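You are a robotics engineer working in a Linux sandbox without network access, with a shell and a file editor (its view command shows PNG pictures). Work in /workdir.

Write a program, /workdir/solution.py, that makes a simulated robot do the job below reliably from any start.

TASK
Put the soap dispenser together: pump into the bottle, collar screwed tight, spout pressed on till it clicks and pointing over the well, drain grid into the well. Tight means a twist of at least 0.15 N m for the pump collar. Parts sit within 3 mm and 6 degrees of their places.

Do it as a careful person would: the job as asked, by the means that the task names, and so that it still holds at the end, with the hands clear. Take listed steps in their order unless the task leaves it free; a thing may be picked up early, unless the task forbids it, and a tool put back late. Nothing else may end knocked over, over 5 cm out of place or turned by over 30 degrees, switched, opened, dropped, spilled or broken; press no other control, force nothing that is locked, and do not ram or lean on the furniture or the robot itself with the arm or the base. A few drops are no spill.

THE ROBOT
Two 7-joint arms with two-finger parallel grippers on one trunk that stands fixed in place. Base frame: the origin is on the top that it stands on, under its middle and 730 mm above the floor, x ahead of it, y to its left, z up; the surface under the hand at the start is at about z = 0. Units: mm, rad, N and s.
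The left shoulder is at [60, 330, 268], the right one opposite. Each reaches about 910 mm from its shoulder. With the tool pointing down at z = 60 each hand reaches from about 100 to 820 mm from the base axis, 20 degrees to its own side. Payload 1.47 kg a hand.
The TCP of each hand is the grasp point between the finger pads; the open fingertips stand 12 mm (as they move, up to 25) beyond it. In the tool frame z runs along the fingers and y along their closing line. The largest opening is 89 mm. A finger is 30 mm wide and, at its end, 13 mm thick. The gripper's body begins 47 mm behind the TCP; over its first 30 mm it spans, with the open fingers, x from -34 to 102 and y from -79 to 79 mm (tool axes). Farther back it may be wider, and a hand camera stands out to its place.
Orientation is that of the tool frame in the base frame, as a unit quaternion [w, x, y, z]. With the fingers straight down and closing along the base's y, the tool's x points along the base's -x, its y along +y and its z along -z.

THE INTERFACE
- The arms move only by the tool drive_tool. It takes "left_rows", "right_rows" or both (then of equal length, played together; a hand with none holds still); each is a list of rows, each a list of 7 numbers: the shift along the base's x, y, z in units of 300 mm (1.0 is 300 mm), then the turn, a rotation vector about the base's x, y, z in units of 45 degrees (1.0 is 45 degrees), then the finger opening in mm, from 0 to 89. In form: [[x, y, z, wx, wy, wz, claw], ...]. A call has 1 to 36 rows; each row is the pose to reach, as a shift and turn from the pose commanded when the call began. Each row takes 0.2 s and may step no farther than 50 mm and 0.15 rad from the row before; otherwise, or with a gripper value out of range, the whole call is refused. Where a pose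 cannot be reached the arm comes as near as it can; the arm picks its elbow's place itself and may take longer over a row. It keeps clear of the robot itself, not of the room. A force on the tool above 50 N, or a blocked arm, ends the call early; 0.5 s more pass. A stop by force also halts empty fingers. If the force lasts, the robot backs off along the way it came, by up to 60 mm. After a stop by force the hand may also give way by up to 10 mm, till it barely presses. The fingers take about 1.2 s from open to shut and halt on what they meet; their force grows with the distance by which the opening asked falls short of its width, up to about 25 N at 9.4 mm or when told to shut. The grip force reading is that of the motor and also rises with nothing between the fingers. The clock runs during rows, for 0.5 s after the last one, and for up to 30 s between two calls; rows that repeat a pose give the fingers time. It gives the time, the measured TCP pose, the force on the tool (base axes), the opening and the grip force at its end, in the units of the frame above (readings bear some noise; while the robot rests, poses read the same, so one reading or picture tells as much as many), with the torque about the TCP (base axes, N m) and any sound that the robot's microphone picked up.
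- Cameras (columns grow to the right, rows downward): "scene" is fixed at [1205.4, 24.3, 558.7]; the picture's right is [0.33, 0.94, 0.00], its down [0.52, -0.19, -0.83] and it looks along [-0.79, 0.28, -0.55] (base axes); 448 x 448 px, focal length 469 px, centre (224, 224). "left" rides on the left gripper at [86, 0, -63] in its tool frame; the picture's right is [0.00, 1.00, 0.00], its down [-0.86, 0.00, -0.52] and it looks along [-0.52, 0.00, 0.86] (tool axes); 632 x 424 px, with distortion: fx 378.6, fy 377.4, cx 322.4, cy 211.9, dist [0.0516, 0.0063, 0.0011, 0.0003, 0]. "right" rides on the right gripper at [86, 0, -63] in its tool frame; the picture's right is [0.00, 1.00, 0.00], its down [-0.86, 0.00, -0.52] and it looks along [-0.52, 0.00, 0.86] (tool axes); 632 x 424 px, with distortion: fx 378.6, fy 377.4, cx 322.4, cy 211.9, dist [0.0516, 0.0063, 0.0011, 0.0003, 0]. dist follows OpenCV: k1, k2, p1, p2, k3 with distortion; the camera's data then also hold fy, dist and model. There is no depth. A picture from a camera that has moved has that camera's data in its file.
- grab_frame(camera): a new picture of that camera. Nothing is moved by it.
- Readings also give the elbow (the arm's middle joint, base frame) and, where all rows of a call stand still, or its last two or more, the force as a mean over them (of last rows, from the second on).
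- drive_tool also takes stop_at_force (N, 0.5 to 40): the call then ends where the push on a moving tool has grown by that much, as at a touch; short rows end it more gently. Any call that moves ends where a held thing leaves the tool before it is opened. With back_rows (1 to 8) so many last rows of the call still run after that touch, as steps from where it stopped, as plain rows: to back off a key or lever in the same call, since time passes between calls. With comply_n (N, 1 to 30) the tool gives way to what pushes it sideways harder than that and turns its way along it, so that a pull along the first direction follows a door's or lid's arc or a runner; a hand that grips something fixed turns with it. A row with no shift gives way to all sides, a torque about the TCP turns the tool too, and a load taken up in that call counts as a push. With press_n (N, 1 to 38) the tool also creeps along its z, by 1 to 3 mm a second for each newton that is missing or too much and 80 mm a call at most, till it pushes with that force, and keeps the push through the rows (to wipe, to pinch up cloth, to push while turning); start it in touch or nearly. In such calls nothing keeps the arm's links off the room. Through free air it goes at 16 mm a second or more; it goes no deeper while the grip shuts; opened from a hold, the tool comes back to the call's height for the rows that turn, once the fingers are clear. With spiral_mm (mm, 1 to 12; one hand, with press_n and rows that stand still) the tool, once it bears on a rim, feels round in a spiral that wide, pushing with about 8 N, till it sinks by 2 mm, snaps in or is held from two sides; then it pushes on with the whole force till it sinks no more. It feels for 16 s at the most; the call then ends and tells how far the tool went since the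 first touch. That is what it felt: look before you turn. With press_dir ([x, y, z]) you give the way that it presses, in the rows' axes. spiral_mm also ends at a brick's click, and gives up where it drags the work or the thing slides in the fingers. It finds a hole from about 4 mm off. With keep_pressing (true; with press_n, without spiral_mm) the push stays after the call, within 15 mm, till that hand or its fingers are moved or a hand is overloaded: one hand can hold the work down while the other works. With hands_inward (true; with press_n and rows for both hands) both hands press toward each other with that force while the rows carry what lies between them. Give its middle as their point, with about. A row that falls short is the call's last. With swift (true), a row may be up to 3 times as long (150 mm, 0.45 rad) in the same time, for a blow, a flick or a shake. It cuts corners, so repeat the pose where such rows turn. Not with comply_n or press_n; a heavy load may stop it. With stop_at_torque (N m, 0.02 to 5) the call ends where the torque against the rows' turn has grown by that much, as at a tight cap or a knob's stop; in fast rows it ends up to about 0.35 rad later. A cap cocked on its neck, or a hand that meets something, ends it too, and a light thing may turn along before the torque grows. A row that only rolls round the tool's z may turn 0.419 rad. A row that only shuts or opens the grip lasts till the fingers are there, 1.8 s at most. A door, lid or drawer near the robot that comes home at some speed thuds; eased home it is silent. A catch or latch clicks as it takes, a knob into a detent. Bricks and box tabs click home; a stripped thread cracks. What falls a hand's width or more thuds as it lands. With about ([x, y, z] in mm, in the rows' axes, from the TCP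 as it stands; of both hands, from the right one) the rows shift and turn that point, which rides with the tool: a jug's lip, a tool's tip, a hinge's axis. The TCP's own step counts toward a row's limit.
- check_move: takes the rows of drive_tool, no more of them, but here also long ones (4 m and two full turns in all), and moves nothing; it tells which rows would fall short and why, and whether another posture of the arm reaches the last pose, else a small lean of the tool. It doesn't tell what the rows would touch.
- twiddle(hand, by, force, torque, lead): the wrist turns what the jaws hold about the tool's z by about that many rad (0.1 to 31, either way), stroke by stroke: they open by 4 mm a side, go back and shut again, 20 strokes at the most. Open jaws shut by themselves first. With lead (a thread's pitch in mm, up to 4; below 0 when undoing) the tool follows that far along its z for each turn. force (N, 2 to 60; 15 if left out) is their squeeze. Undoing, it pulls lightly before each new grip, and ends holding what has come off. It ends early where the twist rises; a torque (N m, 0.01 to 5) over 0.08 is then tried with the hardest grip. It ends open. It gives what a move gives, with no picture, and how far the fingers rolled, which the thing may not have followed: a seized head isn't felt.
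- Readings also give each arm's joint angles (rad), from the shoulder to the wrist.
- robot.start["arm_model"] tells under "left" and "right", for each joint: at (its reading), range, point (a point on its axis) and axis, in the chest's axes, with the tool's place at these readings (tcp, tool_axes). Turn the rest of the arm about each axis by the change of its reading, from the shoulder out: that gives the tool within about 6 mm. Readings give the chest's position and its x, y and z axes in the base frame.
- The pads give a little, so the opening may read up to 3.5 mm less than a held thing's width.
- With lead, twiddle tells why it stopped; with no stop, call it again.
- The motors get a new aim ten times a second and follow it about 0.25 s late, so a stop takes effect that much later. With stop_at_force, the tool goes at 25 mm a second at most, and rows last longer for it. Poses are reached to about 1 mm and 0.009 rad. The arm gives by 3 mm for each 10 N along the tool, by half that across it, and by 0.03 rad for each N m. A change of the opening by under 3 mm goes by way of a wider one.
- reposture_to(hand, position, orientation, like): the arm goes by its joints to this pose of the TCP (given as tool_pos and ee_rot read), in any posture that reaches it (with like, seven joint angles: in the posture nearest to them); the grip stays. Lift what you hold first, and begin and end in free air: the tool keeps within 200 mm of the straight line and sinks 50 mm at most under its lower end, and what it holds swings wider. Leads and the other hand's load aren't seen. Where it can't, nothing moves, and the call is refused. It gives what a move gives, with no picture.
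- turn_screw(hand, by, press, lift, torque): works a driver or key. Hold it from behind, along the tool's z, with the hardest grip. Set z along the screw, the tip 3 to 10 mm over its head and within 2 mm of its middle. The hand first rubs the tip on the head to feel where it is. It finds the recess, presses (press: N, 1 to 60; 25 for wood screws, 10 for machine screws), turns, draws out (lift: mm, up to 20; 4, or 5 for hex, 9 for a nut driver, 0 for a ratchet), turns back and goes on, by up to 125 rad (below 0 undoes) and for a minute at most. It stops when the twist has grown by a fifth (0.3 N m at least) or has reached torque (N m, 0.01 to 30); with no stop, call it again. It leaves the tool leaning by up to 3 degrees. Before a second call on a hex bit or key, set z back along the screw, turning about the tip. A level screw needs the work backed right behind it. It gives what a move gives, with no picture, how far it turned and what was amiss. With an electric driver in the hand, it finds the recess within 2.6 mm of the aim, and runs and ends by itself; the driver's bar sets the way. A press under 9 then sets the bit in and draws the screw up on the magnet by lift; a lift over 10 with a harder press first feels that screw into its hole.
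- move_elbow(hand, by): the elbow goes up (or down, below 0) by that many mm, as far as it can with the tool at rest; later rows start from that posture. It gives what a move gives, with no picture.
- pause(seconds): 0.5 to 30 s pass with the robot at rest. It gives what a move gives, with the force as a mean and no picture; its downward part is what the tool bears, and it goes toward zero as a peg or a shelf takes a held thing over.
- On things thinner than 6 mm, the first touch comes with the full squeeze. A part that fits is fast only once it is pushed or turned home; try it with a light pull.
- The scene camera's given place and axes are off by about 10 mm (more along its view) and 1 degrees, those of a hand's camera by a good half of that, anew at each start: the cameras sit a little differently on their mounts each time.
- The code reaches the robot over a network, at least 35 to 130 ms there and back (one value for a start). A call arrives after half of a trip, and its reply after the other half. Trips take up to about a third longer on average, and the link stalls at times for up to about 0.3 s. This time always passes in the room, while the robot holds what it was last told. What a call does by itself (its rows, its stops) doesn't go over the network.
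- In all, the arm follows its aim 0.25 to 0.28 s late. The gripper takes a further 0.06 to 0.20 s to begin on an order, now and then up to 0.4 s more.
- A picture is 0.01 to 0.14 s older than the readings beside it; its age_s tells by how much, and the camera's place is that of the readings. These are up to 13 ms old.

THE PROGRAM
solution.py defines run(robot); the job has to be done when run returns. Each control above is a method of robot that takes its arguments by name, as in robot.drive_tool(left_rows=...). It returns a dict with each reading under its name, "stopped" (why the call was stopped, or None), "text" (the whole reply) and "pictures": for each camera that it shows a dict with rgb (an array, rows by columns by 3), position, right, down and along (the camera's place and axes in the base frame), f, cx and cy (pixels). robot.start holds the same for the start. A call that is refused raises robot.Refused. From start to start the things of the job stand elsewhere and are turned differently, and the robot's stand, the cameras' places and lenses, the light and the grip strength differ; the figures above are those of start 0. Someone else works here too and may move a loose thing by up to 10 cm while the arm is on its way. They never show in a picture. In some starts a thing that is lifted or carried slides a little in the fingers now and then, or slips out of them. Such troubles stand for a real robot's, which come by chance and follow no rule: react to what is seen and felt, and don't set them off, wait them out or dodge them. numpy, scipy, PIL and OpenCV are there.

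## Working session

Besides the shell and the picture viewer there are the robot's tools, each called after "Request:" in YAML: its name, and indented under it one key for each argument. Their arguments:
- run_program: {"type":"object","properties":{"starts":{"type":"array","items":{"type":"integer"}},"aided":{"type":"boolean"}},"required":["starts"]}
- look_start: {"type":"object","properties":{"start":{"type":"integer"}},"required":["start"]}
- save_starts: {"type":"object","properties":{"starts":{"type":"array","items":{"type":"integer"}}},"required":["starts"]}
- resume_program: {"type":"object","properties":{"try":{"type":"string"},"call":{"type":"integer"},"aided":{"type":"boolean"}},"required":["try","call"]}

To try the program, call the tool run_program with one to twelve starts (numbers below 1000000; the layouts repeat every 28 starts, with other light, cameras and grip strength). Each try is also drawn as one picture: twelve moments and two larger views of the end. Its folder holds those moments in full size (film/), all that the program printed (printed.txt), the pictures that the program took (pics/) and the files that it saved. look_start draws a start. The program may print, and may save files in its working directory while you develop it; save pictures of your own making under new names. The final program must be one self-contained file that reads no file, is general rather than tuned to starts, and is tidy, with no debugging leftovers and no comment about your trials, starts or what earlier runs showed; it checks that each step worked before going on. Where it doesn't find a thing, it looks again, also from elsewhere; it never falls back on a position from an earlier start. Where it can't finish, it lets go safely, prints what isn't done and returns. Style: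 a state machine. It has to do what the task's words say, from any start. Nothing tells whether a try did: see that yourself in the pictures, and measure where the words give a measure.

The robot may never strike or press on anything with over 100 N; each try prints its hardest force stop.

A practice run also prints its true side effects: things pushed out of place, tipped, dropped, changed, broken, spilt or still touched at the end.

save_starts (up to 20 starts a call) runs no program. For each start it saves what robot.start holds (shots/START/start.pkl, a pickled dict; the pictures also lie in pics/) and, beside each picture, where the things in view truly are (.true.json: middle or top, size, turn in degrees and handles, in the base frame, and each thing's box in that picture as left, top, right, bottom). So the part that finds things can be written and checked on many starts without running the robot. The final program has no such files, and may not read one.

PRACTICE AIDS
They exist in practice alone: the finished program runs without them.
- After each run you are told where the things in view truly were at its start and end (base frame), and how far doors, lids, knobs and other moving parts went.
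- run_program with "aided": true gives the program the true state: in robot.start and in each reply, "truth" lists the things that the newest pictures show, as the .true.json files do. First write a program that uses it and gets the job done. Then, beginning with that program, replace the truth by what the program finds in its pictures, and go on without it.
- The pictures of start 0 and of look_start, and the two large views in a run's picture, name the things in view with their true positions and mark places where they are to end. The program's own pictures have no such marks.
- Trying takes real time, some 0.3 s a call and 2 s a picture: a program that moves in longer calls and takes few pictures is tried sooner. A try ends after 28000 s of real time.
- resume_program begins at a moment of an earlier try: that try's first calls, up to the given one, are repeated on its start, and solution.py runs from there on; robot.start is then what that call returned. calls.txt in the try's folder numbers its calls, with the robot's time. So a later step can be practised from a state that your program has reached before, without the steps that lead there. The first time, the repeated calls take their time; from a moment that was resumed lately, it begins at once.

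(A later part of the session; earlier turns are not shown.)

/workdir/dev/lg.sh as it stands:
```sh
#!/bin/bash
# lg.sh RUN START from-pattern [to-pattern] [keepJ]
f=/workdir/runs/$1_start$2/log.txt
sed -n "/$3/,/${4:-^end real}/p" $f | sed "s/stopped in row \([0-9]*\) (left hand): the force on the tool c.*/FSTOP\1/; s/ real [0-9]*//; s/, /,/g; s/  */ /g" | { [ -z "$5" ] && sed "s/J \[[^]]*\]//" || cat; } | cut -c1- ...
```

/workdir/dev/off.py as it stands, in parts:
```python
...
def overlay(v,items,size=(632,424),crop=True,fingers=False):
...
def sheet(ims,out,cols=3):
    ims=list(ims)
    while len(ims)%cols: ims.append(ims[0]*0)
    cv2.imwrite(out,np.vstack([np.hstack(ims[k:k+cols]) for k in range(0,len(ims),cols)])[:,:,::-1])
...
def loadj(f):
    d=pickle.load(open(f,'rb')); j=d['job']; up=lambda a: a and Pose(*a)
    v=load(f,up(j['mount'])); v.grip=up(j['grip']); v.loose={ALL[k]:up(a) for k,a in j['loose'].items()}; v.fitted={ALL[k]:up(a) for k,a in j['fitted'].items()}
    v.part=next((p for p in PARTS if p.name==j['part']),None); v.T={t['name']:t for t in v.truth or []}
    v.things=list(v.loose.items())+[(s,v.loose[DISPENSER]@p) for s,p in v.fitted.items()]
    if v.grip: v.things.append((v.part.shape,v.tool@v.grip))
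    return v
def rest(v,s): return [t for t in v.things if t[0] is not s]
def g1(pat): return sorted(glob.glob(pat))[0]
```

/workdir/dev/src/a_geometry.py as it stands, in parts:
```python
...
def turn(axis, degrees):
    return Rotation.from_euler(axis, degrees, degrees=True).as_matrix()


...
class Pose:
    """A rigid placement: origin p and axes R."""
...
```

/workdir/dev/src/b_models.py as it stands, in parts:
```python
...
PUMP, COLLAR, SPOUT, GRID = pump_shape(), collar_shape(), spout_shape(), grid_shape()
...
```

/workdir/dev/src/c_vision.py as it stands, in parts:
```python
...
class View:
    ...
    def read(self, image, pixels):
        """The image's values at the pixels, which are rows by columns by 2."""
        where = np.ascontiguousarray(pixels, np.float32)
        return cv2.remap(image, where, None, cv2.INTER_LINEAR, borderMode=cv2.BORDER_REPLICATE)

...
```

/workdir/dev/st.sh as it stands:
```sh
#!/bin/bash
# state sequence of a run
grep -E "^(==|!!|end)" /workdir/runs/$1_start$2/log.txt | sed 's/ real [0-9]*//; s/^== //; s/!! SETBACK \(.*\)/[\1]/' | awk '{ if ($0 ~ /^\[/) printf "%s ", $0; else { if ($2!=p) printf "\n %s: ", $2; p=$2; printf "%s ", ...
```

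Request:
run_program:
  starts: [28,29,30,31,32,33,34,35,36,37,38,39]
  aided: true

```text
start 28: the program ran to its end; ended at 475 s after 136 calls; force stops 0; side effects: none; picture: runs/027_start28/film.png
truly, at the start (base frame, mm): soap dispenser middle [609.0, 323.0, 53.0], turned 79.0 degrees; soap pump middle [632.0, 140.0, 73.0], turned 99.0 degrees; drain grid middle [739.0, 443.0, 17.0], turned 87.0 degrees; pump collar middle [737.0, 69.0, 9.0], turned 110.0 degrees; pump spout middle [726.0, 262.0, 12.0], turned 71.0 degrees; egg middle [418.0, 317.0, 26.0], turned 77.0 degrees; egg middle [418.0, 267.0, 26.0], turned 77.0 degrees; side plate middle [420.0, 300.0, 10.0], turned 90.0 degrees; tea towel middle [452.0, -20.0, 3.0]; mug middle [170.0, 220.0, 48.0], turned -130.0 degrees; pump holder middle [632.0, 140.0, 48.0], turned 99.0 degrees; spray bottle middle [470.0, -360.0, 135.0], turned -150.0 degrees; measuring jug middle [200.0, -20.0, 73.0], turned -120.0 degrees
truly, at the end (base frame, mm): soap dispenser middle [609.0, 323.0, 53.0], turned 79.0 degrees; soap pump middle [597.0, 266.0, 81.0], turned 110.0 degrees; drain grid middle [617.0, 360.0, 25.0], turned -102.0 degrees; pump collar middle [597.0, 266.0, 102.0], turned 114.0 degrees; pump spout middle [601.0, 288.0, 150.0], turned 79.0 degrees; pump holder middle [632.0, 140.0, 48.0], turned 99.0 degrees; egg middle [418.0, 317.0, 26.0], turned 77.0 degrees; spray bottle middle [470.0, -360.0, 135.0], turned -150.0 degrees; egg middle [418.0, 267.0, 26.0], turned 77.0 degrees; side plate middle [420.0, 300.0, 10.0], turned 90.0 degrees

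start 29: the program ran to its end; ended at 516 s after 148 calls; force stops 0; side effects: none; picture: runs/027_start29/film.png
truly, at the start (base frame, mm): soap dispenser middle [613.0, 336.0, 53.0], turned 98.0 degrees; soap pump middle [653.0, 99.0, 73.0], turned 83.0 degrees; drain grid middle [732.0, 372.0, 17.0], turned 88.0 degrees; pump collar middle [608.0, -42.0, 9.0], turned 76.0 degrees; pump spout middle [724.0, 179.0, 12.0], turned 86.0 degrees; spray bottle trigger middle [502.0, -341.0, 225.0], turned to -0.0 degrees (shut 0.0, open 20.0); egg middle [418.0, 317.0, 26.0], turned 77.0 degrees; egg middle [418.0, 267.0, 26.0], turned 77.0 degrees; side plate middle [420.0, 300.0, 10.0], turned 90.0 degrees; tea towel middle [452.0, -20.0, 3.0]; spray bottle middle [470.0, -360.0, 135.0], turned -150.0 degrees; pump holder middle [653.0, 99.0, 48.0], turned 83.0 degrees; measuring jug middle [200.0, -20.0, 73.0], turned -120.0 degrees
truly, at the end (base frame, mm): soap dispenser middle [616.0, 337.0, 53.0], turned 95.0 degrees; soap pump middle [621.0, 279.0, 81.0], turned 95.0 degrees; drain grid middle [613.0, 375.0, 25.0], turned -85.0 degrees; pump collar middle [621.0, 279.0, 102.0], turned 87.0 degrees; pump spout middle [619.0, 301.0, 150.0], turned 95.0 degrees; spray bottle trigger middle [502.0, -341.0, 225.0], turned to -0.0 degrees (shut 0.0, open 20.0); pump holder middle [653.0, 99.0, 48.0], turned 83.0 degrees; egg middle [418.0, 317.0, 26.0], turned 77.0 degrees; spray bottle middle [470.0, -360.0, 135.0], turned -150.0 degrees; egg middle [418.0, 267.0, 26.0], turned 77.0 degrees; side plate middle [420.0, 300.0, 10.0], turned 90.0 degrees
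truly, parts that move: spray bottle trigger turns from 0 (shut) to 20 (open) degrees: -0 at the start, -0 to -0 on the way, -0 at the end
Setback: the grid is not where it was

start 30: the program ran to its end; ended at 557 s after 149 calls; force stops 0; side effects: none; picture: runs/027_start30/film.png
truly, at the start (base frame, mm): soap dispenser middle [607.0, 307.0, 53.0], turned 86.0 degrees; soap pump middle [731.0, 81.0, 73.0], turned 81.0 degrees; drain grid middle [664.0, 497.0, 17.0], turned 78.0 degrees; pump collar middle [695.0, -17.0, 9.0], turned 102.0 degrees; pump spout middle [655.0, 144.0, 12.0], turned 78.0 degrees; egg middle [418.0, 317.0, 26.0], turned 77.0 degrees; egg middle [418.0, 267.0, 26.0], turned 77.0 degrees; side plate middle [420.0, 300.0, 10.0], turned 90.0 degrees; tea towel middle [452.0, -20.0, 3.0]; measuring jug middle [200.0, -20.0, 73.0], turned -120.0 degrees; mug middle [170.0, 220.0, 48.0], turned -130.0 degrees; pump holder middle [731.0, 81.0, 48.0], turned 81.0 degrees; spray bottle middle [470.0, -360.0, 135.0], turned -150.0 degrees
truly, at the end (base frame, mm): soap dispenser middle [606.0, 306.0, 53.0], turned 86.0 degrees; soap pump middle [601.0, 249.0, 81.0], turned 89.0 degrees; drain grid middle [608.0, 342.0, 25.0], turned 86.0 degrees; pump collar middle [602.0, 249.0, 102.0], turned 78.0 degrees; pump spout middle [603.0, 271.0, 150.0], turned 85.0 degrees; egg middle [418.0, 317.0, 26.0], turned 77.0 degrees; spray bottle middle [470.0, -360.0, 135.0], turned -150.0 degrees; egg middle [418.0, 267.0, 26.0], turned 77.0 degrees; pump holder middle [731.0, 81.0, 48.0], turned 81.0 degrees; side plate middle [420.0, 300.0, 10.0], turned 90.0 degrees

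start 31: the program ran to its end; ended at 583 s after 174 calls; force stops 0; side effects: none; picture: runs/027_start31/film.png
truly, at the start (base frame, mm): soap dispenser middle [623.0, 348.0, 53.0], turned 88.0 degrees; soap pump middle [606.0, 73.0, 73.0], turned 87.0 degrees; drain grid middle [734.0, 332.0, 17.0], turned 82.0 degrees; pump collar middle [759.0, 77.0, 9.0], turned 103.0 degrees; pump spout middle [645.0, 182.0, 12.0], turned 72.0 degrees; pump holder middle [606.0, 73.0, 48.0], turned 87.0 degrees; spray bottle trigger middle [502.0, -342.0, 225.0], turned to -0.0 degrees (shut 0.0, open 20.0); tea towel middle [452.0, -20.0, 3.0]; measuring jug middle [200.0, -20.0, 73.0], turned -120.0 degrees; spray bottle middle [470.0, -360.0, 135.0], turned -150.0 degrees; egg middle [418.0, 267.0, 26.0], turned 77.0 degrees
truly, at the end (base frame, mm): soap dispenser middle [625.0, 348.0, 53.0], turned 84.0 degrees; soap pump middle [619.0, 290.0, 81.0], turned 99.0 degrees; drain grid middle [628.0, 387.0, 25.0], turned 84.0 degrees; pump collar middle [619.0, 290.0, 102.0], turned -179.0 degrees; pump spout middle [621.0, 313.0, 150.0], turned 84.0 degrees; spray bottle trigger middle [502.0, -342.0, 225.0], turned to -0.0 degrees (shut 0.0, open 20.0); egg middle [418.0, 317.0, 26.0], turned 77.0 degrees; spray bottle middle [470.0, -360.0, 135.0], turned -150.0 degrees; egg middle [418.0, 267.0, 26.0], turned 77.0 degrees; pump holder middle [606.0, 73.0, 48.0], turned 87.0 degrees; side plate middle [420.0, 300.0, 10.0], turned 90.0 degrees
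truly, parts that move: spray bottle trigger turns from 0 (shut) to 20 (open) degrees: -0 at the start, -0 to -0 on the way, -0 at the end
Setback: the arm was stopped: the held thing left the tool
The collar has slipped out of the fingers.

start 32: the program ran to its end; ended at 419 s after 130 calls; force stops 0; side effects: none; picture: runs/027_start32/film.png
truly, at the start (base frame, mm): soap dispenser middle [605.0, 329.0, 53.0], turned 76.0 degrees; soap pump middle [636.0, 108.0, 73.0], turned 77.0 degrees; drain grid middle [750.0, 424.0, 17.0], turned 95.0 degrees; pump collar middle [649.0, 13.0, 9.0], turned 62.0 degrees; pump spout middle [735.0, 200.0, 12.0], turned 101.0 degrees; measuring jug middle [200.0, -20.0, 73.0], turned -120.0 degrees; tea towel middle [452.0, -20.0, 3.0]; pump holder middle [636.0, 108.0, 48.0], turned 77.0 degrees; spray bottle middle [470.0, -360.0, 135.0], turned -150.0 degrees; kitchen scale middle [240.0, -280.0, 9.0], turned -90.0 degrees; egg middle [418.0, 267.0, 26.0], turned 77.0 degrees; mug middle [170.0, 220.0, 48.0], turned -130.0 degrees; side plate middle [420.0, 300.0, 10.0], turned 90.0 degrees; egg middle [418.0, 317.0, 26.0], turned 77.0 degrees
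truly, at the end (base frame, mm): soap dispenser middle [605.0, 329.0, 53.0], turned 75.0 degrees; soap pump middle [590.0, 272.0, 81.0], turned 91.0 degrees; drain grid middle [614.0, 365.0, 25.0], turned 76.0 degrees; pump collar middle [590.0, 273.0, 102.0], turned 115.0 degrees; pump spout middle [596.0, 294.0, 150.0], turned 75.0 degrees; pump holder middle [636.0, 108.0, 48.0], turned 77.0 degrees; egg middle [418.0, 317.0, 26.0], turned 77.0 degrees; spray bottle middle [470.0, -360.0, 135.0], turned -150.0 degrees; egg middle [418.0, 267.0, 26.0], turned 77.0 degrees; side plate middle [420.0, 300.0, 10.0], turned 90.0 degrees

start 33: the program ran to its end; ended at 436 s after 131 calls; force stops 0; side effects: none; picture: runs/027_start33/film.png
truly, at the start (base frame, mm): soap dispenser middle [627.0, 269.0, 53.0], turned 90.0 degrees; soap pump middle [697.0, 91.0, 73.0], turned 112.0 degrees; drain grid middle [656.0, 495.0, 17.0], turned 80.0 degrees; pump collar middle [618.0, -23.0, 9.0], turned 126.0 degrees; pump spout middle [711.0, 189.0, 12.0], turned 104.0 degrees; egg middle [418.0, 317.0, 26.0], turned 77.0 degrees; egg middle [418.0, 267.0, 26.0], turned 77.0 degrees; side plate middle [420.0, 300.0, 10.0], turned 90.0 degrees; tea towel middle [452.0, -20.0, 3.0]; pump holder middle [697.0, 91.0, 48.0], turned 112.0 degrees; mug middle [170.0, 220.0, 48.0], turned -130.0 degrees; measuring jug middle [200.0, -20.0, 73.0], turned -120.0 degrees
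truly, at the end (base frame, mm): soap dispenser middle [628.0, 267.0, 53.0], turned 87.0 degrees; soap pump middle [625.0, 210.0, 81.0], turned 114.0 degrees; drain grid middle [630.0, 305.0, 25.0], turned 87.0 degrees; pump collar middle [625.0, 209.0, 102.0], turned 124.0 degrees; pump spout middle [626.0, 232.0, 150.0], turned 87.0 degrees; pump holder middle [697.0, 91.0, 48.0], turned 112.0 degrees; egg middle [418.0, 317.0, 26.0], turned 77.0 degrees; spray bottle middle [470.0, -360.0, 135.0], turned -150.0 degrees; egg middle [418.0, 267.0, 26.0], turned 77.0 degrees; side plate middle [420.0, 300.0, 10.0], turned 90.0 degrees

start 34: the program ran to its end; ended at 436 s after 132 calls; force stops 0; side effects: none; picture: runs/027_start34/film.png
truly, at the start (base frame, mm): soap dispenser middle [626.0, 284.0, 53.0], turned 90.0 degrees; soap pump middle [657.0, 88.0, 73.0], turned 99.0 degrees; drain grid middle [743.0, 345.0, 17.0], turned 95.0 degrees; pump collar middle [729.0, 80.0, 9.0], turned 76.0 degrees; pump spout middle [743.0, 188.0, 12.0], turned 97.0 degrees; egg middle [418.0, 317.0, 26.0], turned 77.0 degrees; egg middle [418.0, 267.0, 26.0], turned 77.0 degrees; side plate middle [420.0, 300.0, 10.0], turned 90.0 degrees; measuring jug middle [200.0, -20.0, 73.0], turned -120.0 degrees; tea towel middle [452.0, -20.0, 3.0]; mug middle [170.0, 220.0, 48.0], turned -130.0 degrees; pump holder middle [657.0, 88.0, 48.0], turned 99.0 degrees; spray bottle middle [470.0, -360.0, 135.0], turned -150.0 degrees; kitchen scale middle [240.0, -280.0, 9.0], turned -90.0 degrees
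truly, at the end (base frame, mm): soap dispenser middle [626.0, 283.0, 53.0], turned 87.0 degrees; soap pump middle [624.0, 225.0, 81.0], turned 102.0 degrees; drain grid middle [628.0, 321.0, 25.0], turned 87.0 degrees; pump collar middle [624.0, 225.0, 102.0], turned 52.0 degrees; pump spout middle [625.0, 248.0, 150.0], turned 87.0 degrees; pump holder middle [657.0, 88.0, 48.0], turned 99.0 degrees; egg middle [418.0, 317.0, 26.0], turned 77.0 degrees; spray bottle middle [470.0, -360.0, 135.0], turned -150.0 degrees; egg middle [418.0, 267.0, 26.0], turned 77.0 degrees; side plate middle [420.0, 300.0, 10.0], turned 90.0 degrees

start 35: the program ran to its end; ended at 526 s after 153 calls; force stops 0; side effects: none; picture: runs/027_start35/film.png
truly, at the start (base frame, mm): soap dispenser middle [591.0, 282.0, 53.0], turned 94.0 degrees; soap pump middle [652.0, 91.0, 73.0], turned 109.0 degrees; drain grid middle [655.0, 480.0, 17.0], turned 133.0 degrees; pump collar middle [752.0, 81.0, 9.0], turned 127.0 degrees; pump spout middle [751.0, 169.0, 12.0], turned 86.0 degrees; egg middle [418.0, 267.0, 26.0], turned 77.0 degrees; egg middle [418.0, 317.0, 26.0], turned 77.0 degrees; side plate middle [420.0, 300.0, 10.0], turned 90.0 degrees; measuring jug middle [200.0, -20.0, 73.0], turned -120.0 degrees; mug middle [170.0, 220.0, 48.0], turned -130.0 degrees; tea towel middle [452.0, -20.0, 3.0]; spray bottle middle [470.0, -360.0, 135.0], turned -150.0 degrees; pump holder middle [652.0, 91.0, 48.0], turned 109.0 degrees; kitchen scale middle [240.0, -280.0, 9.0], turned -90.0 degrees
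truly, at the end (base frame, mm): soap dispenser middle [596.0, 283.0, 53.0], turned 89.0 degrees; soap pump middle [595.0, 225.0, 81.0], turned 140.0 degrees; drain grid middle [596.0, 321.0, 25.0], turned 89.0 degrees; pump collar middle [595.0, 225.0, 102.0], turned 132.0 degrees; pump spout middle [595.0, 248.0, 150.0], turned 89.0 degrees; pump holder middle [652.0, 91.0, 48.0], turned 109.0 degrees; egg middle [418.0, 317.0, 26.0], turned 77.0 degrees; egg middle [418.0, 267.0, 26.0], turned 77.0 degrees; spray bottle middle [470.0, -360.0, 135.0], turned -150.0 degrees; side plate middle [420.0, 300.0, 10.0], turned 90.0 degrees
Setback: the grid is not where it was

start 36: the program ran to its end; ended at 1025 s after 266 calls; force stops 0; side effects: none; picture: runs/027_start36/film.png
truly, at the start (base frame, mm): soap dispenser middle [579.0, 277.0, 53.0], turned 90.0 degrees; soap pump middle [733.0, 91.0, 73.0], turned 112.0 degrees; drain grid middle [601.0, 501.0, 17.0], turned 72.0 degrees; pump collar middle [631.0, 40.0, 9.0], turned 103.0 degrees; pump spout middle [743.0, 201.0, 12.0], turned 135.0 degrees; tea towel middle [452.0, -20.0, 3.0]; pump holder middle [733.0, 91.0, 48.0], turned 112.0 degrees; egg middle [418.0, 317.0, 26.0], turned 77.0 degrees; egg middle [418.0, 267.0, 26.0], turned 77.0 degrees; side plate middle [420.0, 300.0, 10.0], turned 90.0 degrees; mug middle [170.0, 220.0, 48.0], turned -130.0 degrees; measuring jug middle [200.0, -20.0, 73.0], turned -120.0 degrees
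truly, at the end (base frame, mm): soap dispenser middle [580.0, 277.0, 53.0], turned 87.0 degrees; soap pump middle [576.0, 219.0, 81.0], turned 116.0 degrees; drain grid middle [581.0, 316.0, 25.0], turned 87.0 degrees; pump collar middle [577.0, 219.0, 102.0], turned 111.0 degrees; pump spout middle [577.0, 241.0, 150.0], turned 88.0 degrees; egg middle [418.0, 317.0, 26.0], turned 77.0 degrees; pump holder middle [733.0, 91.0, 48.0], turned 112.0 degrees; spray bottle middle [470.0, -360.0, 135.0], turned -150.0 degrees; egg middle [418.0, 267.0, 26.0], turned 77.0 degrees; side plate middle [420.0, 300.0, 10.0], turned 90.0 degrees
Setback: the arm was stopped: the held thing left the tool
The spout has slipped out of the fingers.
Setback: the spout was laid down to be taken anew
Setback: the spout was laid down to be taken anew
Setback: the spout does not sit right

start 37: the program ran to its end; ended at 428 s after 135 calls; force stops 0; side effects: none; picture: runs/027_start37/film.png
truly, at the start (base frame, mm): soap dispenser middle [609.0, 315.0, 53.0], turned 87.0 degrees; soap pump middle [611.0, 86.0, 73.0], turned 83.0 degrees; drain grid middle [643.0, 495.0, 17.0], turned 103.0 degrees; pump collar middle [737.0, 136.0, 9.0], turned 68.0 degrees; pump spout middle [726.0, 306.0, 12.0], turned 112.0 degrees; egg middle [418.0, 317.0, 26.0], turned 77.0 degrees; egg middle [418.0, 267.0, 26.0], turned 77.0 degrees; side plate middle [420.0, 300.0, 10.0], turned 90.0 degrees; pump holder middle [611.0, 86.0, 48.0], turned 83.0 degrees; tea towel middle [452.0, -20.0, 3.0]; measuring jug middle [200.0, -20.0, 73.0], turned -120.0 degrees; mug middle [170.0, 220.0, 48.0], turned -130.0 degrees
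truly, at the end (base frame, mm): soap dispenser middle [609.0, 314.0, 53.0], turned 86.0 degrees; soap pump middle [605.0, 256.0, 81.0], turned 95.0 degrees; drain grid middle [610.0, 352.0, 25.0], turned 86.0 degrees; pump collar middle [605.0, 256.0, 102.0], turned 54.0 degrees; pump spout middle [607.0, 278.0, 150.0], turned 86.0 degrees; egg middle [418.0, 317.0, 26.0], turned 77.0 degrees; pump holder middle [611.0, 86.0, 48.0], turned 83.0 degrees; spray bottle middle [470.0, -360.0, 135.0], turned -150.0 degrees; egg middle [418.0, 267.0, 26.0], turned 77.0 degrees; side plate middle [420.0, 300.0, 10.0], turned 90.0 degrees

start 38: the program ran to its end; ended at 491 s after 142 calls; force stops 0; side effects: none; picture: runs/027_start38/film.png
truly, at the start (base frame, mm): soap dispenser middle [591.0, 336.0, 53.0], turned 92.0 degrees; soap pump middle [659.0, 118.0, 73.0], turned 90.0 degrees; drain grid middle [733.0, 322.0, 17.0], turned 106.0 degrees; pump collar middle [625.0, 49.0, 9.0], turned 78.0 degrees; pump spout middle [747.0, 176.0, 12.0], turned 106.0 degrees; egg middle [418.0, 317.0, 26.0], turned 77.0 degrees; egg middle [418.0, 267.0, 26.0], turned 77.0 degrees; side plate middle [420.0, 300.0, 10.0], turned 90.0 degrees; measuring jug middle [200.0, -20.0, 73.0], turned -120.0 degrees; tea towel middle [452.0, -20.0, 3.0]; mug middle [170.0, 220.0, 48.0], turned -130.0 degrees; pump holder middle [659.0, 118.0, 48.0], turned 90.0 degrees; spray bottle middle [470.0, -360.0, 135.0], turned -150.0 degrees; kitchen scale middle [240.0, -280.0, 9.0], turned -90.0 degrees
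truly, at the end (base frame, mm): soap dispenser middle [591.0, 335.0, 53.0], turned 92.0 degrees; soap pump middle [592.0, 277.0, 81.0], turned 109.0 degrees; drain grid middle [588.0, 373.0, 25.0], turned 92.0 degrees; pump collar middle [593.0, 277.0, 102.0], turned 148.0 degrees; pump spout middle [591.0, 300.0, 150.0], turned 92.0 degrees; pump holder middle [659.0, 118.0, 48.0], turned 90.0 degrees; egg middle [418.0, 317.0, 26.0], turned 77.0 degrees; spray bottle middle [470.0, -360.0, 135.0], turned -150.0 degrees; egg middle [418.0, 267.0, 26.0], turned 77.0 degrees; side plate middle [420.0, 300.0, 10.0], turned 90.0 degrees

start 39: the program ran to its end; ended at 2980 s after 572 calls; force stops 0; side effects: sd collar on the floor; picture: runs/027_start39/film.png
truly, at the start (base frame, mm): soap dispenser middle [586.0, 343.0, 53.0], turned 91.0 degrees; soap pump middle [655.0, 109.0, 73.0], turned 114.0 degrees; drain grid middle [712.0, 483.0, 17.0], turned 69.0 degrees; pump collar middle [676.0, -24.0, 9.0], turned 110.0 degrees; pump spout middle [710.0, 309.0, 12.0], turned 128.0 degrees; egg middle [418.0, 317.0, 26.0], turned 77.0 degrees; egg middle [418.0, 267.0, 26.0], turned 77.0 degrees; side plate middle [420.0, 300.0, 10.0], turned 90.0 degrees; tea towel middle [452.0, -20.0, 3.0]; pump holder middle [655.0, 109.0, 48.0], turned 114.0 degrees; measuring jug middle [200.0, -20.0, 73.0], turned -120.0 degrees; mug middle [170.0, 220.0, 48.0], turned -130.0 degrees
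truly, at the end (base frame, mm): soap dispenser middle [587.0, 344.0, 53.0], turned 88.0 degrees; soap pump middle [586.0, 286.0, 82.0], turned 113.0 degrees; drain grid middle [746.0, 411.0, 17.0], turned 78.0 degrees; pump collar middle [2151.0, 1237.0, -712.0], turned -135.0 degrees; pump spout middle [710.0, 309.0, 12.0], turned 128.0 degrees; pump holder middle [655.0, 109.0, 48.0], turned 114.0 degrees; egg middle [418.0, 317.0, 26.0], turned 77.0 degrees; spray bottle middle [470.0, -360.0, 135.0], turned -150.0 degrees; egg middle [418.0, 267.0, 26.0], turned 77.0 degrees; side plate middle [420.0, 300.0, 10.0], turned 90.0 degrees
Setback: the arm was stopped: the held thing left the tool
The collar has slipped out of the fingers.
Setback: the fingers did not close on the collar
Setback: the collar is not where it was
Setback: there is no room to take the collar
Setback: the fingers did not close on the collar
Setback: the collar was not found
Setback: the collar is not where it was
Setback: the collar is not where it was
Setback: the collar was not found
Not done: collar, spout, grid
```

```bash
cd /workdir; for s in 39 36 31; do dev/st.sh 027 $s; done; W=210 dev/lg.sh 027 39 "== pick collar" "== pick collar" | grep -v "scores\|found" | head -50; grep -A2 "left the tool" runs/027_start3[16]/log.txt | grep drive | sed 's/J \[[^]]*\]//' | cut -c1-250
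```

```text
 pump: prepare calibrate survey pick carry align insert release inspect 
 collar: survey pick carry [the arm was stopped: the held thing left the tool] recover survey search pick [the fingers did not close on the collar] recover survey search pick [the collar is not where it was] recover survey search pick make_room [there is no room to take the collar] recover survey search pick [the fingers did not close on the collar] recover survey search [the collar was not found] recover survey search pick [the collar is not where it was] recover survey search pick [the collar is not where it was] recover survey search [the collar was not found] recover tidy finish 
 : end 

 pump: prepare calibrate survey pick carry align insert release inspect 
 collar: survey pick carry align insert release inspect screw inspect 
 spout: survey pick carry [the arm was stopped: the held thing left the tool] recover survey search pick lay_down [the spout was laid down to be taken anew] recover survey search pick lay_down [the spout was laid down to be taken anew] recover survey search pick carry align insert release inspect [the spout does not sit right] pick carry align insert release inspect 
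 grid: survey pick carry align insert release inspect 
 : tidy finish end 

 pump: prepare calibrate survey pick carry align insert release inspect 
 collar: survey pick carry [the arm was stopped: the held thing left the tool] recover survey search pick carry align insert release inspect screw inspect 
 spout: survey pick carry align insert release inspect 
 grid: survey pick carry align insert release inspect 
 : tidy finish end 
== pick collar
 #43 drive12 t131 [672.6 -22.2 200.5] h-32.3 l5.9 F [-0.38,0.11,-0.02] Tz -0.03 gap 47.7 0.0  
 #44 drive23 t136 [673.6 -22.5 99.9] h-32.3 l3.8 F [-0.32,-0.3,0.01] Tz 0.03 gap 47.7 0.1  
 #45 look v17_collar_pick
 fit collar credit 1.00 [675.91 -24.06 0. ] yaw -2.4 tilt 0.0 TRUE [676. -24.] z[0.0,17.0] yaw 110.0 tilt 0
 #46 drive12 t140 [673.4 -23.1 54.3] h-32.3 l3.8 F [0.18,-0.06,-0.15] Tz 0.01 gap 47.7 0.1  
 #47 look v18_collar_pick
 fit collar credit 1.00 [675.78 -24.24 0. ] yaw -2.4 tilt 0.0 TRUE [676. -24.] z[0.0,17.0] yaw 110.0 tilt 0
 #48 drive8 t142 [674.6 -23.4 27.9] h-32.3 l3.8 F [0.19,-0.16,0.1] Tz 0.0 gap 47.7 0.0  
 approach miss [ 0.22 -0.24 -0.08 -0.13 -0.15 -0.08]
 #49 drive3 t144 [674.6 -23.4 27.8] h-32.3 l3.8 F [0.0,-0.19,0.13] Tz 0.01 gap 35.5 27.2  
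== carry collar
 #50 drive10 t146 [674.8 -22.4 90.4] h-32.3 l3.8 F [-0.23,0.11,-0.47] Tz -0.01 gap 35.5 28.3  
 #51 drive16 t148 [646.4 79.3 182. ] h-21.5 l4.1 F [0.7,1.9,0.5] Tz 0.0 gap 0.0 22.3  stopped in row 8 (left hand): the held thing left the tool; the comman ['heard: thud,thud,thud']
!! SETBACK the arm was stopped: the held thing left the tool
== recover collar
 #52 drive3 t150 [644.4 74.5 181.5] h-21.8 l4.0 F [0.02,0.03,0.12] Tz -0.03 gap 0.0 21.6  
 #53 drive3 t152 [644.5 74.5 181.5] h-21.8 l4.0 F [-0.01,0.13,-0.11] Tz 0.01 gap 48.0 0.1  
 #54 drive8 t156 [644.9 74.4 260.3] h-21.8 l4.0 F [-0.15,-0.39,0.16] Tz 0.04 gap 48.0 0.0  
== survey collar
 #55 drive13 t159 [668. 359.7 302.8] h0.1 l22.0 F [0.09,0.55,-0.01] Tz 0.02 gap 88.8 0.0  
 #56 look v19_collar_survey
 #57 drive12 t166 [668.3 101.5 303.5] h0.1 l22.0 F [-0.01,-0.35,0.11] Tz -0.02 gap 88.8 0.1  
 #58 look v20_collar_survey
 #59 drive12 t172 [601. 334.1 220.9] h0.8 l7.9 F [-0.06,0.16,0.04] Tz -0.02 gap 88.8 0.0  
 #60 look v21_collar_survey
 #61 drive20 t177 [585.6 348.4 221.1] h91.1 l7.9 F [-0.24,0.14,0.19] Tz 0.0 gap 88.8 0.1  
 #62 look v22_collar_survey
== search collar
 #63 drive23 t182 [668.2 99.9 302.4] h0.2 l22.0 F [0.09,-0.05,-0.19] Tz 0.0 gap 88.8 0.2  
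 #64 look v23_collar_search
 #65 drive12 t188 [668. 357.3 301.8] h0.2 l22.0 F [-0.32,0.53,-0.05] Tz -0.01 gap 88.8 0.0  
 #66 look v24_collar_search
 #67 drive14 t193 [635.1 406.4 199.8] h-41.9 l0.0 F [0.11,0.25,-0.24] Tz -0.05 gap 88.8 0.0  
 #68 drive19 t198 [633.9 406.2 116.1] h-41.9 l0.0 F [0.13,-0.15,-0.53] Tz 0.03 gap 88.8 0.1  
 #69 look v25_collar_search
 #70 drive22 t203 [632.9 416.4 199.9] h58.2 l-0.1 F [-0.23,-0.24,0.23] Tz 0.01 gap 88.8 0.0  
 #71 drive19 t207 [632.5 417.2 116.1] h58.2 l-0.1 F [-0.07,0.07,0.14] Tz 0.02 gap 88.8 0.0  
 #72 look v26_collar_search
 fit collar credit 0.23 [620.72 407.31 17. ] yaw 14.4 tilt 180.0 TRUE [2151. 1237.] z[-737.0,-687.0] yaw -135.0 tilt 90
 #73 drive32 t241 [635.3 108.2 296.2] h-73.5 l30.0 F [-0.18,-0.05,0.13] Tz 0.02 gap 88.8 0.1  
 #74 look v27_collar_search
 #75 drive28 t247 [612.6 59.6 297.2] h26.3 l30.0 F [0.09,0.18,0.21] Tz -0.03 gap 88.8 0.0  
 #76 look v28_collar_search
 fit collar credit 0.47 [653.53 86.85 18. ] yaw -71.9 tilt 90.0 TRUE [2151. 1237.] z[-737.0,-687.0] yaw -135.0 tilt 90
 #77 drive20 t272 [597.4 369. 198.9] h-44.3 l-0.1 F [-0.08,0.41,-0.09] Tz 0.01 gap 88.8 0.0  
 #78 drive18 t276 [596.4 368.9 121.3] h-44.3 l-0.1 F [-0.08,-0.12,-0.2] Tz 0.01 gap 88.8 0.0  
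 #79 look v29_collar_search
 #80 drive22 t281 [589.4 387.7 199.9] h55.5 l-0.3 F [-0.22,-0.2,-0.03] Tz -0.02 gap 88.8 0.1  
 #81 drive21 t286 [588.4 387.8 104. ] h55.5 l-0.4 F [-0.02,0.11,-0.04] Tz -0.01 gap 88.8 0.0  
runs/027_start31/log.txt:  #52 drive10 t160 [755.2  77.1  90.9] h-18.9 l11.9 F [-0.17, 0.34, 0.0] Tz 0.01 gap 0.0 20.7  stopped in row 10 (left hand): the held thing left the tool; the comma 
runs/027_start31/log.txt-  #53 drive3 t161 [755.2  77.1  90.7] h-18.9 l11.9 F [0.3, 0.17, -0.21] Tz 0.0 gap 0.0 20.2   
runs/027_start36/log.txt:  #94 drive17 t364 [726.4 194.7 210.2] h-52.2 l15.5 F [0.1, 0.4, -0.3] Tz 0.03 gap 0.3 18.9  stopped in row 8 (left hand): the held thing left the tool; the comman 
runs/027_start36/log.txt-  #95 drive3 t365 [727.2 193.5 210.2] h-52.2 l15.5 F [0.0, -0.17, -0.09] Tz 0.01 gap 0.3 19.0   
```

```bash
cd /workdir; W=130 dev/lg.sh 027 39 "== search collar" | grep -B3 -A7 "^== pick" | grep -E "look|fit|==|!!|approach" | sed 's/TRUE.*//' | head -70;  W=170 dev/lg.sh 027 36 "== search spout" "== survey grid" | grep -E "^==|!!|fit|held|left the|gap [0-9]\.|approach|snap|pop" | sed 's/F \[.*Tz//' | cut -c1-150 | grep -v "fit disp" | head -60
```

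```text
 #124 look v47_collar_search
 fit collar credit 0.83 [617.82 395.22 18. ] yaw 0.6 tilt 90.0 
== pick collar
 #127 look v48_collar_pick
 fit collar credit 0.32 [617.39 395.53 18. ] yaw 3.2 tilt 90.0 
 fit collar credit 0.64 [615.72 399.84 18. ] yaw 0.5 tilt 90.0 
 #129 look v49_collar_pick
 fit collar credit 0.48 [723.63 462.42 18. ] yaw -18.7 tilt 90.0 
 #178 look v67_collar_search
== pick collar
 #181 look v68_collar_pick
 fit collar credit 0.13 [732.71 467.67 23.88] yaw 70.0 tilt 87.7 
 fit collar credit 0.38 [730.4 465.66 23.88] yaw 69.2 tilt 87.7 
!! SETBACK the collar is not where it was
== recover collar
 #246 look v95_collar_search
 fit collar credit 0.80 [635.98 349.01 18. ] yaw -0.3 tilt 90.0 
== pick collar
== make_room collar
!! SETBACK there is no room to take the collar
== recover collar
== survey collar
 #249 look v96_collar_survey
 #309 look v121_collar_search
 fit collar credit 0.82 [619.38 401.98 18. ] yaw -0.8 tilt 90.0 
== pick collar
 #312 look v122_collar_pick
 fit collar credit 0.39 [618.92 406.63 18. ] yaw 3.0 tilt 90.0 
 fit collar credit 0.75 [616.81 396.23 18. ] yaw -1.4 tilt 90.0 
 #314 look v123_collar_pick
 #446 look v174_collar_search
 fit collar credit 0.35 [513.13 259.59 18. ] yaw 161.0 tilt 90.0 
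== pick collar
 #449 look v175_collar_pick
 fit collar credit 0.02 [528.01 252.01 16.4 ] yaw 140.0 tilt 74.3 
 fit collar credit 0.02 [529.2 254.17 16.4 ] yaw 141.8 tilt 74.3 
!! SETBACK the collar is not where it was
== recover collar
 #512 look v201_collar_search
 fit collar credit 0.84 [619.93 372.4 18. ] yaw -2.2 tilt 90.0 
== pick collar
 #515 look v202_collar_pick
 fit collar credit 0.15 [620.25 371.38 18. ] yaw 2.5 tilt 90.0 
 fit collar credit 0.42 [616.25 368.11 18. ] yaw -8.1 tilt 90.0 
!! SETBACK the collar is not where it was
== recover collar
== search spout
 fit spout credit 0.58 [628.99 295.2 32. ] yaw 87.1 tilt 180.0 TRUE [585. 159.] z[0.0,24.0] yaw 155.0 tilt 180
 fit spout credit 0.64 [604.7 149.83 24. ] yaw 155.2 tilt 180.0 TRUE [585. 159.] z[0.0,24.0] yaw 155.0 tilt 180
== pick spout
 fit spout credit 0.62 [604.66 148.37 24.66] yaw 152.4 tilt 171.9 TRUE [585. 159.] z[0.0,24.0] yaw 155.0 tilt 180
 fit spout credit 0.69 [604.03 146.68 24.66] yaw 160.0 tilt 171.9 TRUE [585. 159.] z[0.0,24.0] yaw 155.0 tilt 180
 fit spout credit 0.71 [604.43 146.01 24.66] yaw 159.4 tilt 171.9 TRUE [585. 159.] z[0.0,24.0] yaw 155.0 tilt 180
 fit spout credit 0.72 [605.12 149.11 24.66] yaw 162.5 tilt 171.9 TRUE [585. 159.] z[0.0,24.0] yaw 155.0 tilt 180
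 approach miss [ 0.22 0.06 0.24 0.01 -0.15 -0.25]
== lay_down spout
!! SETBACK the spout was laid down to be taken anew
== recover spout
== survey spout
== search spout
 fit spout credit 0.54 [630.81 288.14 24. ] yaw -88.9 tilt 180.0 TRUE [736. 242.] z[-10.0,28.0] yaw -177.0 tilt 90
 fit spout credit 0.52 [613.57 305.25 20.99] yaw -87.7 tilt 90.0 TRUE [736. 242.] z[-10.0,28.0] yaw -177.0 tilt 90
 fit spout credit 0.52 [616.77 313.38 12.99] yaw 89.8 tilt 90.0 TRUE [736. 242.] z[-10.0,28.0] yaw -177.0 tilt 90
 fit spout credit 0.73 [756.95 255.45 12.99] yaw -176.5 tilt 90.0 TRUE [736. 242.] z[-10.0,28.0] yaw -177.0 tilt 90
== pick spout
 fit spout credit 0.86 [757.48 255.22 12.99] yaw -176.9 tilt 90.0 TRUE [736. 242.] z[-10.0,28.0] yaw -177.0 tilt 90
 fit spout credit 0.79 [757.22 255.2 12.99] yaw -176.5 tilt 90.0 TRUE [736. 242.] z[-10.0,28.0] yaw -177.0 tilt 90
 fit spout credit 0.57 [753.4 250.44 12.99] yaw -177.5 tilt 90.0 TRUE [736. 242.] z[-10.0,28.0] yaw -177.0 tilt 90
 approach miss [ 0.29 -0.1 0.45 -0.25 0.03 -0.16]
 #175 drive3 t782 [723.7 233. 29. ] h4.3 l9.7  0.04 gap 7.3 23.4  
== lay_down spout
 #176 drive10 t786 [724.8 233.8 92. ] h4.1 l9.7  -0.03 gap 7.3 22.6  
 #177 drive12 t789 [725.8 257.9 100.3] h1.9 l3.1  0.04 gap 7.3 22.7  
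 #178 drive5 t790 [726. 256.8 85.8] h1.9 l2.9  0.0 gap 7.3 22.5  
 #179 drive9 t793 [726.5 258.6 43.6] h1.9 l2.9  -0.04 gap 7.3 22.6  
 #180 drive21 t796 [725.7 257.8 36.5] h1.7 l3.0  -0.02 gap 7.3 22.7  FSTOP10
!! SETBACK the spout was laid down to be taken anew
== recover spout
== survey spout
== search spout
 fit spout credit 0.85 [755.67 255.59 0. ] yaw -148.9 tilt 0.0 TRUE [756.29 256.59] z[0.0,24.0] yaw -149.0 tilt 0
== pick spout
 fit spout credit 0.93 [755.15 255.36 0. ] yaw -149.1 tilt 0.0 TRUE [756.29 256.59] z[0.0,24.0] yaw -149.0 tilt 0
 fit spout credit 0.91 [755.25 255.65 0. ] yaw -148.9 tilt 0.0 TRUE [756.29 256.59] z[0.0,24.0] yaw -149.0 tilt 0
 approach miss [-0.76 0.25 -0.29 0.23 -0.25 -0.1 ]
== carry spout
== align spout
 held spout credit 0.88 change 0.3 [575.6 218.76 176.42] yaw 87.6 tilt 0.3 TRUE [575.87 218.72] z[176.0,201.0] yaw 82.0 tilt 1
 held spout credit 0.85 change 0.4 [576.79 218.86 158.8 ] yaw 86.6 tilt 0.3 TRUE [577.48 218.78] z[159.0,183.0] yaw 81.0 tilt 0
== insert spout
 approach miss [ 0.32 -0.02 -0.3 -0.14 -0.21 0.25]
== release spout
== inspect spout
 fit spout credit 0.84 [576.52 218.98 139.03] yaw 81.0 tilt 1.0 TRUE [576.48 218.78] z[138.0,162.0] yaw 81.0 tilt 0
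 fitted spout False [0.19 0.18 1.03] [-57.81 0.18 139.03] yaw -6.7 tilt 1.0
!! SETBACK the spout does not sit right
== pick spout
 fit spout credit 0.88 [576.43 219.6 139.03] yaw 81.1 tilt 1.0 TRUE [576.48 218.78] z[138.0,162.0] yaw 81.0 tilt 0
 fit spout credit 0.95 [576.19 218.85 139.03] yaw 81.2 tilt 1.0 TRUE [576.48 218.78] z[138.0,162.0] yaw 81.0 tilt 0
 approach miss [-0.64 0.4 0.18 -0.02 -0.15 -0.02]
== carry spout
 #226 drive6 t928 [575.2 218.5 204.7] h81.2 l1.0  -0.02 gap 25.8 22.8  ['heard: pop']
== align spout
 held spout credit 0.94 change 0.4 [575.15 219.11 176.35] yaw 87.8 tilt 0.1 TRUE [575.21 219.51] z[174.0,200.0] yaw 88.0 tilt 1
 held spout credit 0.92 change 0.2 [576.22 218.52 157.59] yaw 88.3 tilt 0.0 TRUE [576.21 218.51] z[156.0,181.0] yaw 88.0 tilt 1
== insert spout
```

```bash
cd /workdir; cat > /tmp/v.py <<'EOF'
exec(open('dev/off.py').read())
ims=[]
for ns,p in (((46,47),(617.82,395.22,18,0.6)),((94,95),(635.98,349.01,18,-0.3)),((200,201),(619.93,372.4,18,-2.2))):
    vs=[loadj(g1('runs/027_start39/v%d_*'%n)) for n in ns]
    q=Pose(p[:3],turn('z',p[3])@turn('y',90))
    ims+=[overlay(v,[(COLLAR,q,rest(v,COLLAR))]) for v in vs]
sheet(ims,'dev/o.png',2)
EOF
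timeout 200 python /tmp/v.py
```

```text
(no output)
```

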